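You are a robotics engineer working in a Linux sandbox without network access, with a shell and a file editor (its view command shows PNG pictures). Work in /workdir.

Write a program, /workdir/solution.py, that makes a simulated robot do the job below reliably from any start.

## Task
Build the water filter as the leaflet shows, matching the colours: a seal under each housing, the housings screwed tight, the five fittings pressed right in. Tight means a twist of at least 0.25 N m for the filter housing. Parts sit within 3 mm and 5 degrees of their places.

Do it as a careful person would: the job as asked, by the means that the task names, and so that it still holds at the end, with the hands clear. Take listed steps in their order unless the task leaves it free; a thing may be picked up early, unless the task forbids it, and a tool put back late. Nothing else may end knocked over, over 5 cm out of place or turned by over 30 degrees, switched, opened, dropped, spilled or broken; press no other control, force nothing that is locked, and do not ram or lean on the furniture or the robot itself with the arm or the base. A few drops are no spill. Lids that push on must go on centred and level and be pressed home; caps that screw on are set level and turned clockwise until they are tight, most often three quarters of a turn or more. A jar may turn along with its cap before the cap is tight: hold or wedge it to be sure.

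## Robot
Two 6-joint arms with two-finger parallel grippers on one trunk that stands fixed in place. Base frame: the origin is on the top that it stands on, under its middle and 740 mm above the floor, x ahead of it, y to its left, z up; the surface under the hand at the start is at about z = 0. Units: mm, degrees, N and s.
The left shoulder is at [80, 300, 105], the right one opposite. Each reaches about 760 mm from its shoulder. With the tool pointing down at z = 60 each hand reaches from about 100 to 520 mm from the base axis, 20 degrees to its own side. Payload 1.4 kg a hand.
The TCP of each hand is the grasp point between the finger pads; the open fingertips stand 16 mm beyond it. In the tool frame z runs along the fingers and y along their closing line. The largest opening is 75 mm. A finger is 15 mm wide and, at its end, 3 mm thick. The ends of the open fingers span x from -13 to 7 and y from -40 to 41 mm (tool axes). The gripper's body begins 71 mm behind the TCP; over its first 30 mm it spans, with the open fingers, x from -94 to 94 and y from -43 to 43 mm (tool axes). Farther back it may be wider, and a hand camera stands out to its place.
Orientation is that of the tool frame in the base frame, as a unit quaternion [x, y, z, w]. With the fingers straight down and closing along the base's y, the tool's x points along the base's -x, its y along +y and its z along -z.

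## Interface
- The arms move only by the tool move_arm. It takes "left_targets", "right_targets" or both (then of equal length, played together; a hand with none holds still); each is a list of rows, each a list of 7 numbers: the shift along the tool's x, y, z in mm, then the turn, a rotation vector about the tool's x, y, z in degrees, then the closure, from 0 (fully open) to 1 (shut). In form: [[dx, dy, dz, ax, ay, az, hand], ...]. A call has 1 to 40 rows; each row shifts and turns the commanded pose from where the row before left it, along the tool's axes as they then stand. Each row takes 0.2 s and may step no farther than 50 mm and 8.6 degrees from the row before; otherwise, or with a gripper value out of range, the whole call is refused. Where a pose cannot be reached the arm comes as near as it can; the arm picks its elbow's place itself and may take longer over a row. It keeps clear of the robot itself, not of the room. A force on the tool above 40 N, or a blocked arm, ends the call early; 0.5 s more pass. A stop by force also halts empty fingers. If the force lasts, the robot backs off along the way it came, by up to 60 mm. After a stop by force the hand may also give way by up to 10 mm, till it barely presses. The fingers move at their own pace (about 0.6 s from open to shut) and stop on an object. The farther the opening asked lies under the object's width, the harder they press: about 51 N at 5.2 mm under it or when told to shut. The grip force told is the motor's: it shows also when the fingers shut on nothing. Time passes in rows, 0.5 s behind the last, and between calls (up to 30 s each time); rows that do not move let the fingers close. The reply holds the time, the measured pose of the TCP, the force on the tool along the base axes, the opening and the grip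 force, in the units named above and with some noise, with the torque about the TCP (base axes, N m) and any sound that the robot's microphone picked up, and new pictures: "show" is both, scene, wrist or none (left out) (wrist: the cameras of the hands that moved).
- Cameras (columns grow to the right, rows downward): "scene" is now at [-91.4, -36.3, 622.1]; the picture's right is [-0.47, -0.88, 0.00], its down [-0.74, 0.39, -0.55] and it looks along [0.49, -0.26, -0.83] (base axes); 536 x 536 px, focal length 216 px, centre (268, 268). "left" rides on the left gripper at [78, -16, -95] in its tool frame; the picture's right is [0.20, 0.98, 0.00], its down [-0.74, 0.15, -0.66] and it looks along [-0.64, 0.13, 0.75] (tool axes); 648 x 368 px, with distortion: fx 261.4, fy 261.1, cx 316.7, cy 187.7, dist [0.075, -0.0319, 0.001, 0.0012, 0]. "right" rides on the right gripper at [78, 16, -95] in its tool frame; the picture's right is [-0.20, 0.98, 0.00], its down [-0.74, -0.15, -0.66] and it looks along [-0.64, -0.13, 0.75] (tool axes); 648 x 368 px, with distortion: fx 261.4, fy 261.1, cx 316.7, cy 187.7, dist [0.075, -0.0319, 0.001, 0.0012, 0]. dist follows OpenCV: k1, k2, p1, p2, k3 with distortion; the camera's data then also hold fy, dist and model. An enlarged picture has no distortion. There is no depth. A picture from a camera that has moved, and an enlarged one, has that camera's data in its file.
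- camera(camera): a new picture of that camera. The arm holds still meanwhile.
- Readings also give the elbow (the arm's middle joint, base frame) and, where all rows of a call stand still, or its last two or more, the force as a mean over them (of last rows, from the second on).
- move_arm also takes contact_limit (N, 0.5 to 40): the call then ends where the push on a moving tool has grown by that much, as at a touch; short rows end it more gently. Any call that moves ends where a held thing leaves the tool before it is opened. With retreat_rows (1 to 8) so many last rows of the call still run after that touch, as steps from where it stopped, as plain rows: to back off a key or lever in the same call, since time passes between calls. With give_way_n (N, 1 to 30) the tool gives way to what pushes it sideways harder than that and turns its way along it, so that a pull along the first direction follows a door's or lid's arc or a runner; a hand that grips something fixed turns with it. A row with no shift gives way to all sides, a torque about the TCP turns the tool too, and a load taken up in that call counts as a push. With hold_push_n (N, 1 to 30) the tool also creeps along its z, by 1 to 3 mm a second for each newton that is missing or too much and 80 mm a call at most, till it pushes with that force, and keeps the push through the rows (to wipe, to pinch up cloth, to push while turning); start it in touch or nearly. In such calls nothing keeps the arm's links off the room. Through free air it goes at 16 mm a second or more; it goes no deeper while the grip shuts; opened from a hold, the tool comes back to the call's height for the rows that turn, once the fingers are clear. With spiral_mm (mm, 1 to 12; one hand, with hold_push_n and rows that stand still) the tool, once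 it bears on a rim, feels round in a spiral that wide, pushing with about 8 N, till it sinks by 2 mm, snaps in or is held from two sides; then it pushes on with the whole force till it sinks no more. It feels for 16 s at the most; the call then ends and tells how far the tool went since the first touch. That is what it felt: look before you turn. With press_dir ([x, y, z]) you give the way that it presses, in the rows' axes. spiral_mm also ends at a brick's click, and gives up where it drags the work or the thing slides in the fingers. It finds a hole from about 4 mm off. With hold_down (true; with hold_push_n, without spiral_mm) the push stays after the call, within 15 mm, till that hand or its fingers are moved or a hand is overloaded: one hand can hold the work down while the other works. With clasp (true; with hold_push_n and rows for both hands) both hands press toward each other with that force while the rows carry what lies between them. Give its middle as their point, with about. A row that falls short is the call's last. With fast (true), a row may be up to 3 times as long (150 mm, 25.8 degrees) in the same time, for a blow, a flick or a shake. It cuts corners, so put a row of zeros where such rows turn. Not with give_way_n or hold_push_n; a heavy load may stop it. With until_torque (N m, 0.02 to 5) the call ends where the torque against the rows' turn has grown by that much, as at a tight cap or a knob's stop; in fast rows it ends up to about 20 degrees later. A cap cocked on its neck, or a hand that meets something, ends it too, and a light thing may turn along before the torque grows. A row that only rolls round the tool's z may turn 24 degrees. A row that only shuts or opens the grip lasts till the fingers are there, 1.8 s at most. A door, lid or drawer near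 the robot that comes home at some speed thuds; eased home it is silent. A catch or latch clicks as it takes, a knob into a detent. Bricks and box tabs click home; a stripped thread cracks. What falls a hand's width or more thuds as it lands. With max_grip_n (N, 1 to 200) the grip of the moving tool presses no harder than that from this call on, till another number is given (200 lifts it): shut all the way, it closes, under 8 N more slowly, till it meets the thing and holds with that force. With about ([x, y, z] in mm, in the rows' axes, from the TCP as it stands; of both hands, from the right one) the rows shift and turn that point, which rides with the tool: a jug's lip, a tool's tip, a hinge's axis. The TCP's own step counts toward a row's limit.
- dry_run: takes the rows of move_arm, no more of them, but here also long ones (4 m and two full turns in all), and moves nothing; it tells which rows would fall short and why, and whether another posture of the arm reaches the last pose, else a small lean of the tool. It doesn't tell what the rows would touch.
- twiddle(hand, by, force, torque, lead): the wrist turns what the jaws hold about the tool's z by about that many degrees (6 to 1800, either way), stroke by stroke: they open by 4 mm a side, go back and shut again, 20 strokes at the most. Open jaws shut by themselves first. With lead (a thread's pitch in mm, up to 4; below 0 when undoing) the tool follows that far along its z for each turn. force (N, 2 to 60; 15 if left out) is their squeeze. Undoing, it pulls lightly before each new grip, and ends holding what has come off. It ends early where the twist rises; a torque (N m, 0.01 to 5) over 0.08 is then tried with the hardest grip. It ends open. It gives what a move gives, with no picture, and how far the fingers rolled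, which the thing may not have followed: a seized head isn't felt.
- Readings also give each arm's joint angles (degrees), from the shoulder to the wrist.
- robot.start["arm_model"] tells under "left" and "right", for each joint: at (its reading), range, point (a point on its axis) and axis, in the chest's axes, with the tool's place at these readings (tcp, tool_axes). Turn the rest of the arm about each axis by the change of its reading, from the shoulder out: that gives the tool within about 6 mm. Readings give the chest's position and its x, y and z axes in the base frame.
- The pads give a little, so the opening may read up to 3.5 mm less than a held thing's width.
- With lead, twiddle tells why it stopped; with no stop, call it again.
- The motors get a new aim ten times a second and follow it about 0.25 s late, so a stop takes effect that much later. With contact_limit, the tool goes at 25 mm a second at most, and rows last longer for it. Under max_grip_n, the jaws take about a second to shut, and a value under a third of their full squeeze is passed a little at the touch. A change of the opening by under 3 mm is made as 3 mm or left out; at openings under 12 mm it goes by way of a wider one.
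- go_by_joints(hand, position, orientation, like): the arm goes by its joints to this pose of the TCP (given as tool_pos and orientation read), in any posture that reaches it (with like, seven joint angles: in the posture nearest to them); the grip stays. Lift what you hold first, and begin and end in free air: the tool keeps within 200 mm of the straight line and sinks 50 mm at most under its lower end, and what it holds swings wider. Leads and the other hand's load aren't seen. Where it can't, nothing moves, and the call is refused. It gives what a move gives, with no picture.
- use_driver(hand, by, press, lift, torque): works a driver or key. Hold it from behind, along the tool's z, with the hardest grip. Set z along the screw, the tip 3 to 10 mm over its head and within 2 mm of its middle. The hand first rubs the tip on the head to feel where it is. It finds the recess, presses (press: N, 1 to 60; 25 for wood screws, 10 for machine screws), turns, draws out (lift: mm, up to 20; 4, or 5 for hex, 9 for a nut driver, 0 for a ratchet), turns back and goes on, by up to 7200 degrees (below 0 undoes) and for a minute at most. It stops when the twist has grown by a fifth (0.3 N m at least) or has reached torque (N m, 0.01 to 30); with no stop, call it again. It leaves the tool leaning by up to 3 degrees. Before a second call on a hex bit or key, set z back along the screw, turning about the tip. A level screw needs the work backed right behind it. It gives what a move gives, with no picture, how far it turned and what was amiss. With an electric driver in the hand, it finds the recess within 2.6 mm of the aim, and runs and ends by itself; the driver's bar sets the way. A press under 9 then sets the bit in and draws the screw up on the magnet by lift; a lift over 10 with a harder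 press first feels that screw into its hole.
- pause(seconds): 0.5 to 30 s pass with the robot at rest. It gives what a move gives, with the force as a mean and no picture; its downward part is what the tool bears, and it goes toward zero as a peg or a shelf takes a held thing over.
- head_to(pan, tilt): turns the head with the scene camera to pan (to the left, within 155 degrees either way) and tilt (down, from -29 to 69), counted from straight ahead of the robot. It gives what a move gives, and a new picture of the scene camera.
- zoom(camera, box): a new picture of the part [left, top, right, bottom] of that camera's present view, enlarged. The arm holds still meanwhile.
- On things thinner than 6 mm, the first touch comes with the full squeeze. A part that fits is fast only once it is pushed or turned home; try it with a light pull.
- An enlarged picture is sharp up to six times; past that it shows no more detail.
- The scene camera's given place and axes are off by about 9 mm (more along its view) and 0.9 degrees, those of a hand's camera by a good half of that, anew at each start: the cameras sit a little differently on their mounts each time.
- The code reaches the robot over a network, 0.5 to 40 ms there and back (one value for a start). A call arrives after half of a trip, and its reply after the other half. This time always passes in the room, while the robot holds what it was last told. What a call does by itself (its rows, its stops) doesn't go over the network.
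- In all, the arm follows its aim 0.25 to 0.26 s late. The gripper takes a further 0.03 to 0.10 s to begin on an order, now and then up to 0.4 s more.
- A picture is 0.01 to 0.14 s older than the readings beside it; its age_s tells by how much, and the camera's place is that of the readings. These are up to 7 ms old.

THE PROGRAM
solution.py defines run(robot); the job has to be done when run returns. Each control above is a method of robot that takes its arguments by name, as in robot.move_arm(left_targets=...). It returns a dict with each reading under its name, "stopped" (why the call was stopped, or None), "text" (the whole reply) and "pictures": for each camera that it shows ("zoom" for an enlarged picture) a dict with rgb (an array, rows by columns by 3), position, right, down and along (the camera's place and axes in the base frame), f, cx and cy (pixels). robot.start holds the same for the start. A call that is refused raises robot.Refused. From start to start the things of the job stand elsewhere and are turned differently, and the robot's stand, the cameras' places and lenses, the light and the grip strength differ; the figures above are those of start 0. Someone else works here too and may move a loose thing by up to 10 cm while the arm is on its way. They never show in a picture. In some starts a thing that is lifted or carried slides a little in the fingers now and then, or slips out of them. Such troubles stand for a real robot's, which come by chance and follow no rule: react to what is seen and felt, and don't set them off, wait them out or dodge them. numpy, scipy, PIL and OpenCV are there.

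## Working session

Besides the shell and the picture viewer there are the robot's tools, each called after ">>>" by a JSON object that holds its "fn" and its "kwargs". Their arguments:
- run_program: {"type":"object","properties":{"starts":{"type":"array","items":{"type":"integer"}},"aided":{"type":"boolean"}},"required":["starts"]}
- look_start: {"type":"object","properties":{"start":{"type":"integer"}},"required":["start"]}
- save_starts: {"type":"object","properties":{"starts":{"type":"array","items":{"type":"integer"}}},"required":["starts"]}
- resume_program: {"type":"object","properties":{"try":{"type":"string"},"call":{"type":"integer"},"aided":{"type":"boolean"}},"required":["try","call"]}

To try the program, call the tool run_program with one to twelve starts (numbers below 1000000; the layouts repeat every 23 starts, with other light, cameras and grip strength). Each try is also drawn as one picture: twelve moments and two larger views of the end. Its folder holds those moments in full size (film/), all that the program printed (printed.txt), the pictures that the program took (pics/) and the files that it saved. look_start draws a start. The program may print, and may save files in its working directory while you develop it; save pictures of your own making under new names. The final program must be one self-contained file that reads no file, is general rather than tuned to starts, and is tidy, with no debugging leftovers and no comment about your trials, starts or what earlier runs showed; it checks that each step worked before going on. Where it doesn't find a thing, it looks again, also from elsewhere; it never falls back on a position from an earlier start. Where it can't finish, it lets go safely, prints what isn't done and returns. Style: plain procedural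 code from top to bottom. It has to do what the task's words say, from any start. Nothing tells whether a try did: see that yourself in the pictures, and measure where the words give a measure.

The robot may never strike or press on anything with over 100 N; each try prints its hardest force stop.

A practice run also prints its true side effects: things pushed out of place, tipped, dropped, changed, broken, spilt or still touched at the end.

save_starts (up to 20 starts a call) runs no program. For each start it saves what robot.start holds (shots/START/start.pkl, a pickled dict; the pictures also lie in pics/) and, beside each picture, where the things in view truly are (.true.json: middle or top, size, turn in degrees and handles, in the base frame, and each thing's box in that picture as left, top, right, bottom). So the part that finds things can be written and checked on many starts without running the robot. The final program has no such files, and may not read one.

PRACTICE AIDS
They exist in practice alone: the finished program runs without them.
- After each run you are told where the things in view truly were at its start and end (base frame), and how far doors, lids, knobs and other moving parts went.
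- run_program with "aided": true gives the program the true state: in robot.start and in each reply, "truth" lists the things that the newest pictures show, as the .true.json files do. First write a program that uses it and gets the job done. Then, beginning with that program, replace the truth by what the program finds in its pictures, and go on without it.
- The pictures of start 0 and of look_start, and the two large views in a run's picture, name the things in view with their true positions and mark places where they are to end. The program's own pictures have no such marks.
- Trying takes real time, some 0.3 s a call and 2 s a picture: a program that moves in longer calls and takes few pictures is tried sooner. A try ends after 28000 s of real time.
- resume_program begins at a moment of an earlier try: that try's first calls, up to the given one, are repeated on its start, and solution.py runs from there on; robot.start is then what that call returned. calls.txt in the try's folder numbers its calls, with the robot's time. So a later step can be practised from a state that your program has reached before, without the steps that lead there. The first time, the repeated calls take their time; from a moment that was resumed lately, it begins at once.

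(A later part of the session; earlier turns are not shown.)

View /tmp/a.png

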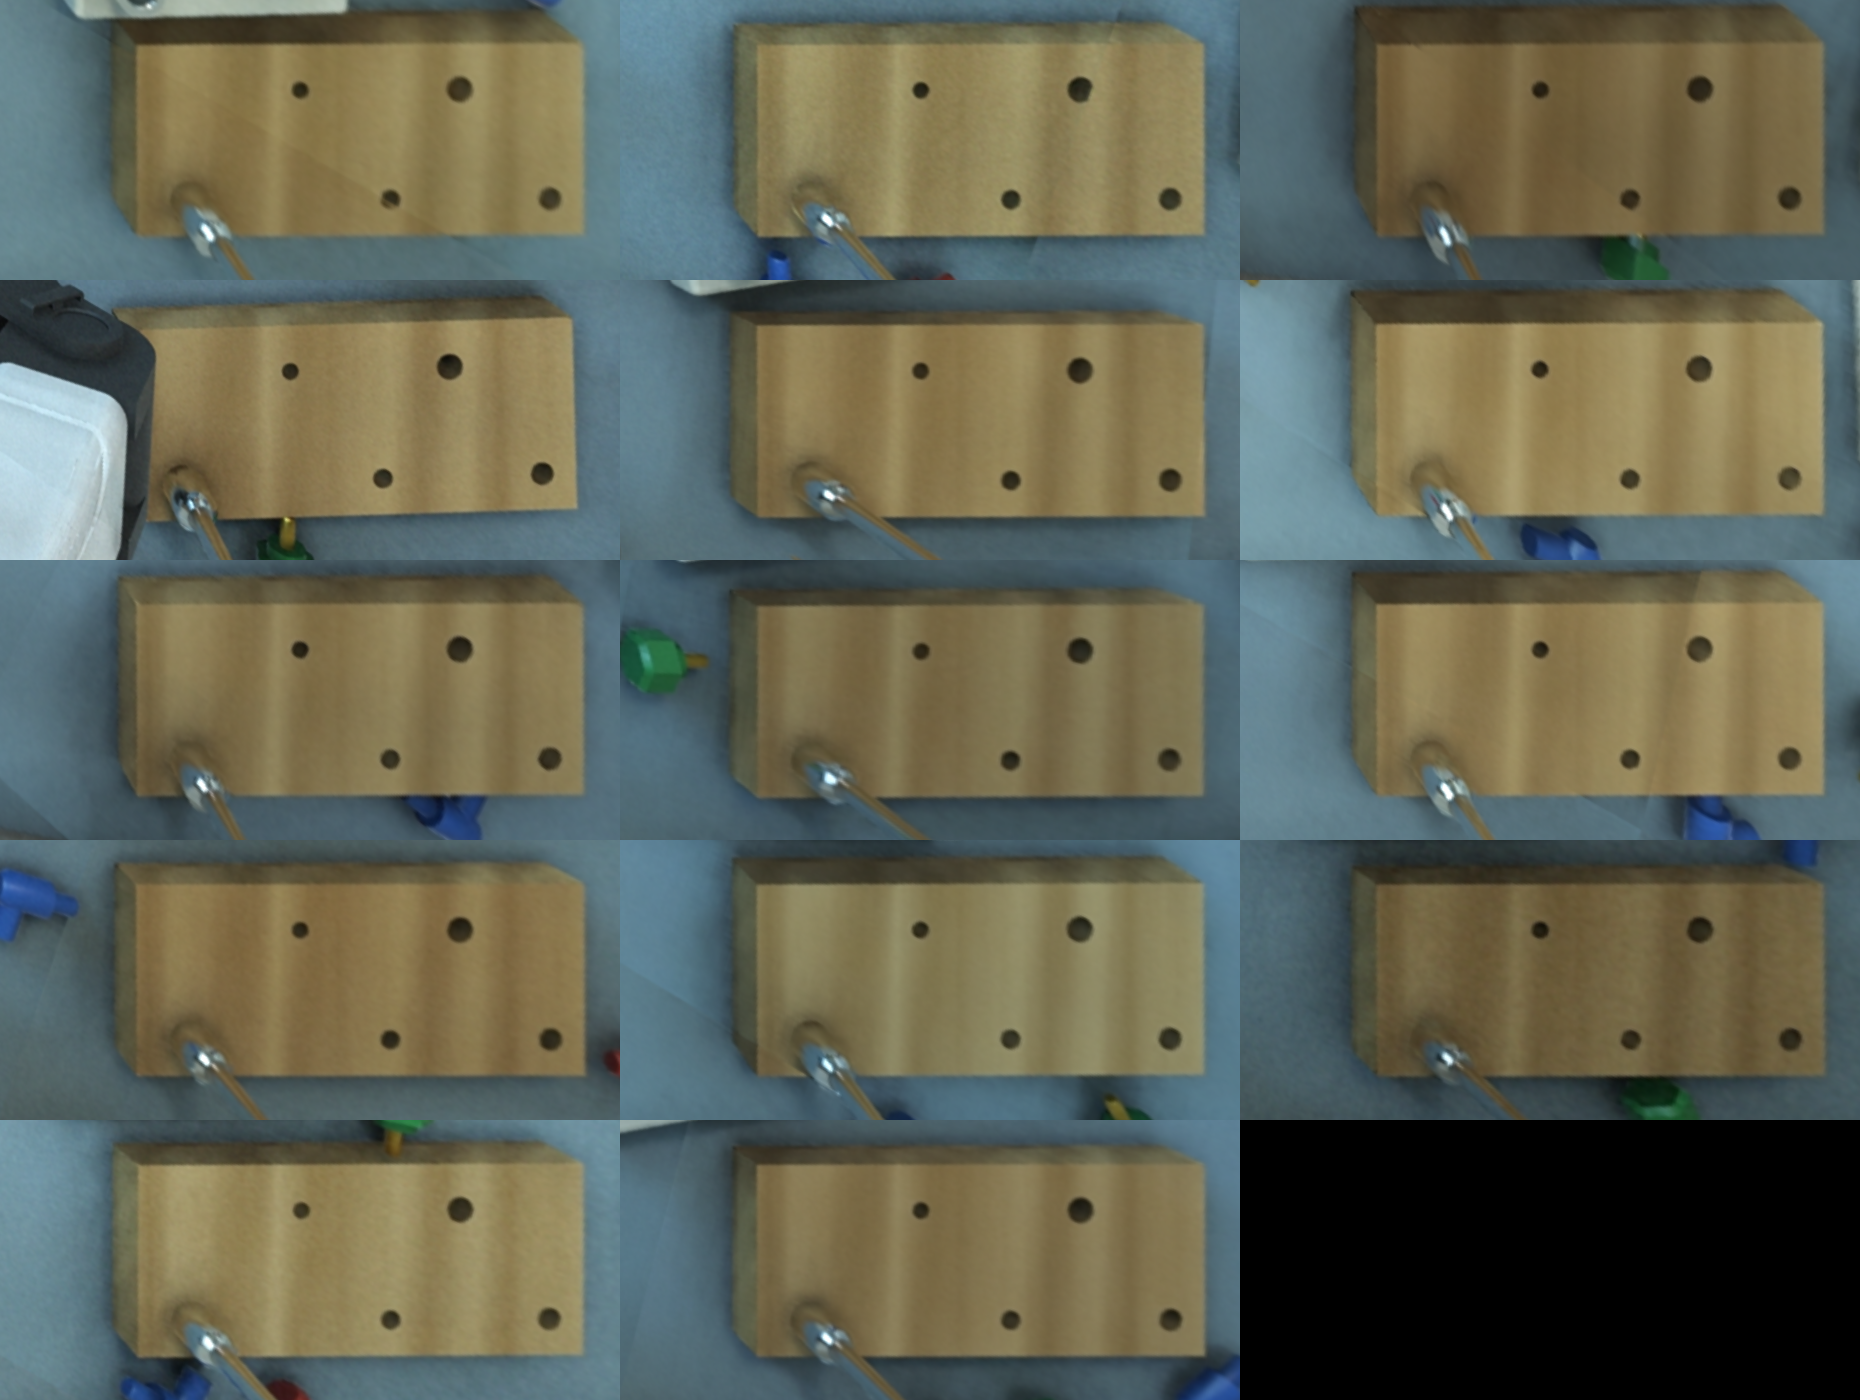

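```bash
cd /workdir; ls runs/018_start1 runs/022_start1 | head -40; for r in 018 020 022; do f=$(ls runs/${r}_start1/*.py 2>/dev/null | head -1); [ -n "$f" ] && { echo "--- $r"; awk '/^def check\(t,p/{f=1} f' $f | tail -n +4; }; done; ls /tmp/*.py; cat /tmp/t5.py | head -40
```

```text
runs/018_start1:
calls.txt
film
film.png
log.pkl
pics
printed.txt
solution.py
state_105.pkl
state_73.pkl
state_83.pkl

runs/022_start1:
calls.txt
film
film.png
log.pkl
pics
printed.txt
solution.py
state_135.pkl
--- 018

def run(robot):
    restore(robot,'/workdir/runs/011_start1/state_48.pkl')
    try:
        for h,a in now.arms.items():
            a.off_centre=0.;resync(h)
        Gs=[shift(0,a,2+7*abs(np.sin(l*DEG)))@turn(1,np.pi+l*DEG)@shift(0,0,-16) for a in (26,-26) for l in (0,10,-10,20,-20)]
        GRASPS['seal']=[np.array(Gs),np.full(len(Gs),6.),np.zeros(len(Gs))]
        t=[t for t in now.things if t.kind=='seal'][0]
        t.pose[2,3]=16;seat=seat_for('seal','orange');seat.short=17
        c,h,g,s0,s1=plan(t,seat);arm=now.arms[h];G=GRASPS['seal'][0][g];print('PLAN',c,h,g)
        grip(h,18,max_grip_n=200)
        assert travel(h,inverse(h,backed_off(t.pose@s0@G))[0])
        p=look(h);sc,T=settle('seal',t.pose,p,[10,6,4,2.5,1.5,1]);print(T[:3,3],sc)
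        T[2,3]=16;tool=T@s0@G;approach(h,raised(tool,20),20,99)
        drive(h,line(h,arm.tool,tool),6,push=jacobian(h,arm.q,arm.tool[:3,3])@[0,0,-5,0,0,0]/STIFFNESS,still=3);print('TOUCH',arm.tool[:3,3]-tool[:3,3],arm.force)
        grip(h,4.7);r=order('pause',seconds=.6);print('GRIP',arm.opening,r[h+'_grip_force'],arm.tool[:3,3]-tool[:3,3],arm.force)
        arm.held,arm.in_hand,t.pose=t,inv(G),None
        st=drive(h,line(h,arm.tool,raised(tool,28)),6);sight_held(h,look(h),(3,3,2,8,8,8))
        B=over(h,seat,s1,20);lower(h,B,seat,s1,(15,11,8));look(h)
        t,p,B=let_go(h);check(t,p,B,seat);checkpoint('seal')
        t=[t for t in now.things if t.kind=='orange'][0];seat=seat_for('orange','orange')
        h,s1=fetch(t,seat,20);checkpoint('cart held')
        B=over(h,seat,s1,28);lower(h,B,seat,s1,(20,14,8,3,-2,-8));look(h)
        t,p,B=let_go(h);check(t,p,B,seat);checkpoint('cart')
    finally: dump()
--- 020

def run(robot):
    restore(robot,'/workdir/runs/018_start1/state_105.pkl')
    try:
        seat=seat_for('housing','orange')
        hs=[t for t in now.things if t.kind=='housing']
        for t in hs: print(t.pose[:3,2],middle(t),plan(t,seat)[:3])
        t=min(hs,key=lambda t:plan(t,seat)[0])
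        h,s1=fetch(t,seat,25);checkpoint('housing held')
        B=over(h,seat,s1,103,1.2);lower(h,B,seat,s1,(85,50,22,16,12,8,4,0));look(h);checkpoint('housing down')
        t,p,B=let_go(h,12);check(t,p,B,seat,10);checkpoint('housing')
    finally: dump()
--- 022

def run(robot):
    restore(robot,'/workdir/runs/020_start1/state_131.pkl')
    try:
        h='right';arm=now.arms[h];t=[t for t in now.things if t.kind=='housing' and t.seat][0]
        c=middle(t);ang=np.arange(-180,180,5)*DEG;tools=shift(c[0],c[1],41+106-8)@turn(1,np.pi)@turn(2,ang)
        q,room=inverse(h,tools);ok=room>4*DEG;tools=tools[ok][np.argsort(q[ok,5])];qs=inverse(h,tools)[0];print(qs[::6]/DEG)
        tool=tools[0]
        grip(h,75,max_grip_n=200)
        assert travel(h,inverse(h,raised(tool,27))[0]);approach(h,tool);checkpoint('above')
        for stroke in range(5):
            grip(h,0,max_grip_n=40);print('GRIP',arm.opening);look(h)
            for k in range(1,len(qs)-5,6):
                st=drive(h,qs[k:k+6],20,push=jacobian(h,arm.q,arm.tool[:3,3])@[0,0,-4,0,0,0]/STIFFNESS,still=2)
                print(stroke,k,len(now.log),'lag %.2f'%((arm.aim-arm.read)[5]/DEG),arm.tool[:3,3],arm.force,arm.torque,st)
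                if abs(arm.aim-arm.read)[5]>4*DEG: break
            else:
                grip(h,75,max_grip_n=200);drive(h,qs[::-1],60);continue
            break
        grip(h,75,max_grip_n=200);look(h);drive(h,line(h,arm.tool,raised(arm.tool,27)),12)
    finally: dump()
/tmp/col.py
/tmp/g.py
/tmp/t.py
/tmp/t1.py
/tmp/t2.py
/tmp/t3.py
/tmp/t4.py
/tmp/t5.py
/tmp/t6.py
/tmp/t7.py
/tmp/t8.py
/tmp/t9.py
/tmp/v.py
/tmp/x1.py
/tmp/x2.py
/tmp/x3.py
/tmp/x4.py
exec(open('dev/M.py').read());exec(open('dev/fake.py').read())
S={d:raw for d,raw,tr in pickle.load(open('/tmp/surv.pkl','rb'))};ims=[]
for d,w,tr,D in pickle.load(open(f'/tmp/world0.pkl','rb'))+pickle.load(open(f'/tmp/world1.pkl','rb')):
    fake_world(w)
    for t in now.things:
        if t.kind in GRASPS and min(rate_picks(h,t).min() for h in SIDE)==np.inf:
            p=picture(S[d]);p['pose']=D.__class__ and p['pose'];sc,T=detect('base',p,np.array([280,-200]),400,loose=3)[0];p['pose']=now.base@inv(T)@p['pose']
            im=crop(p,SHAPES[t.kind],inv(p['pose'])@t.pose,300,pad=5);cv2.putText(im,f'{d[-2:]} {t.kind} {middle(t).round()}',(3,16),0,.5,(0,0,255),2);ims.append(im)
            # best gap ignoring pieces
            tools=(t.pose@spins_of(t.kind))[:,None]@GRASPS[t.kind][0];tools=tools.reshape(-1,4,4);q,room=inverse('right',tools);ok=room>3*DEG
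            b=hand_balls('right',GRASPS[t.kind][1][0]+15);c=clearance('right',q[ok],b,obstacles('right',[t])) if ok.any() else np.zeros((0,2));ok2=c[:,1]>1
            print(d[-8:],t.kind,middle(t).round(),'wall',round(now.wall),'axis',t.pose[:3,2],'ik',ok.sum(),'table',ok2.sum(),'gap',c[ok2,0].max(initial=-99).round(1))
ims+=[ims[0]*0]*(-len(ims)%6)
cv2.imwrite('/tmp/a.png',np.vstack([np.hstack(ims[i:i+6]) for i in range(0,len(ims),6)]))
```

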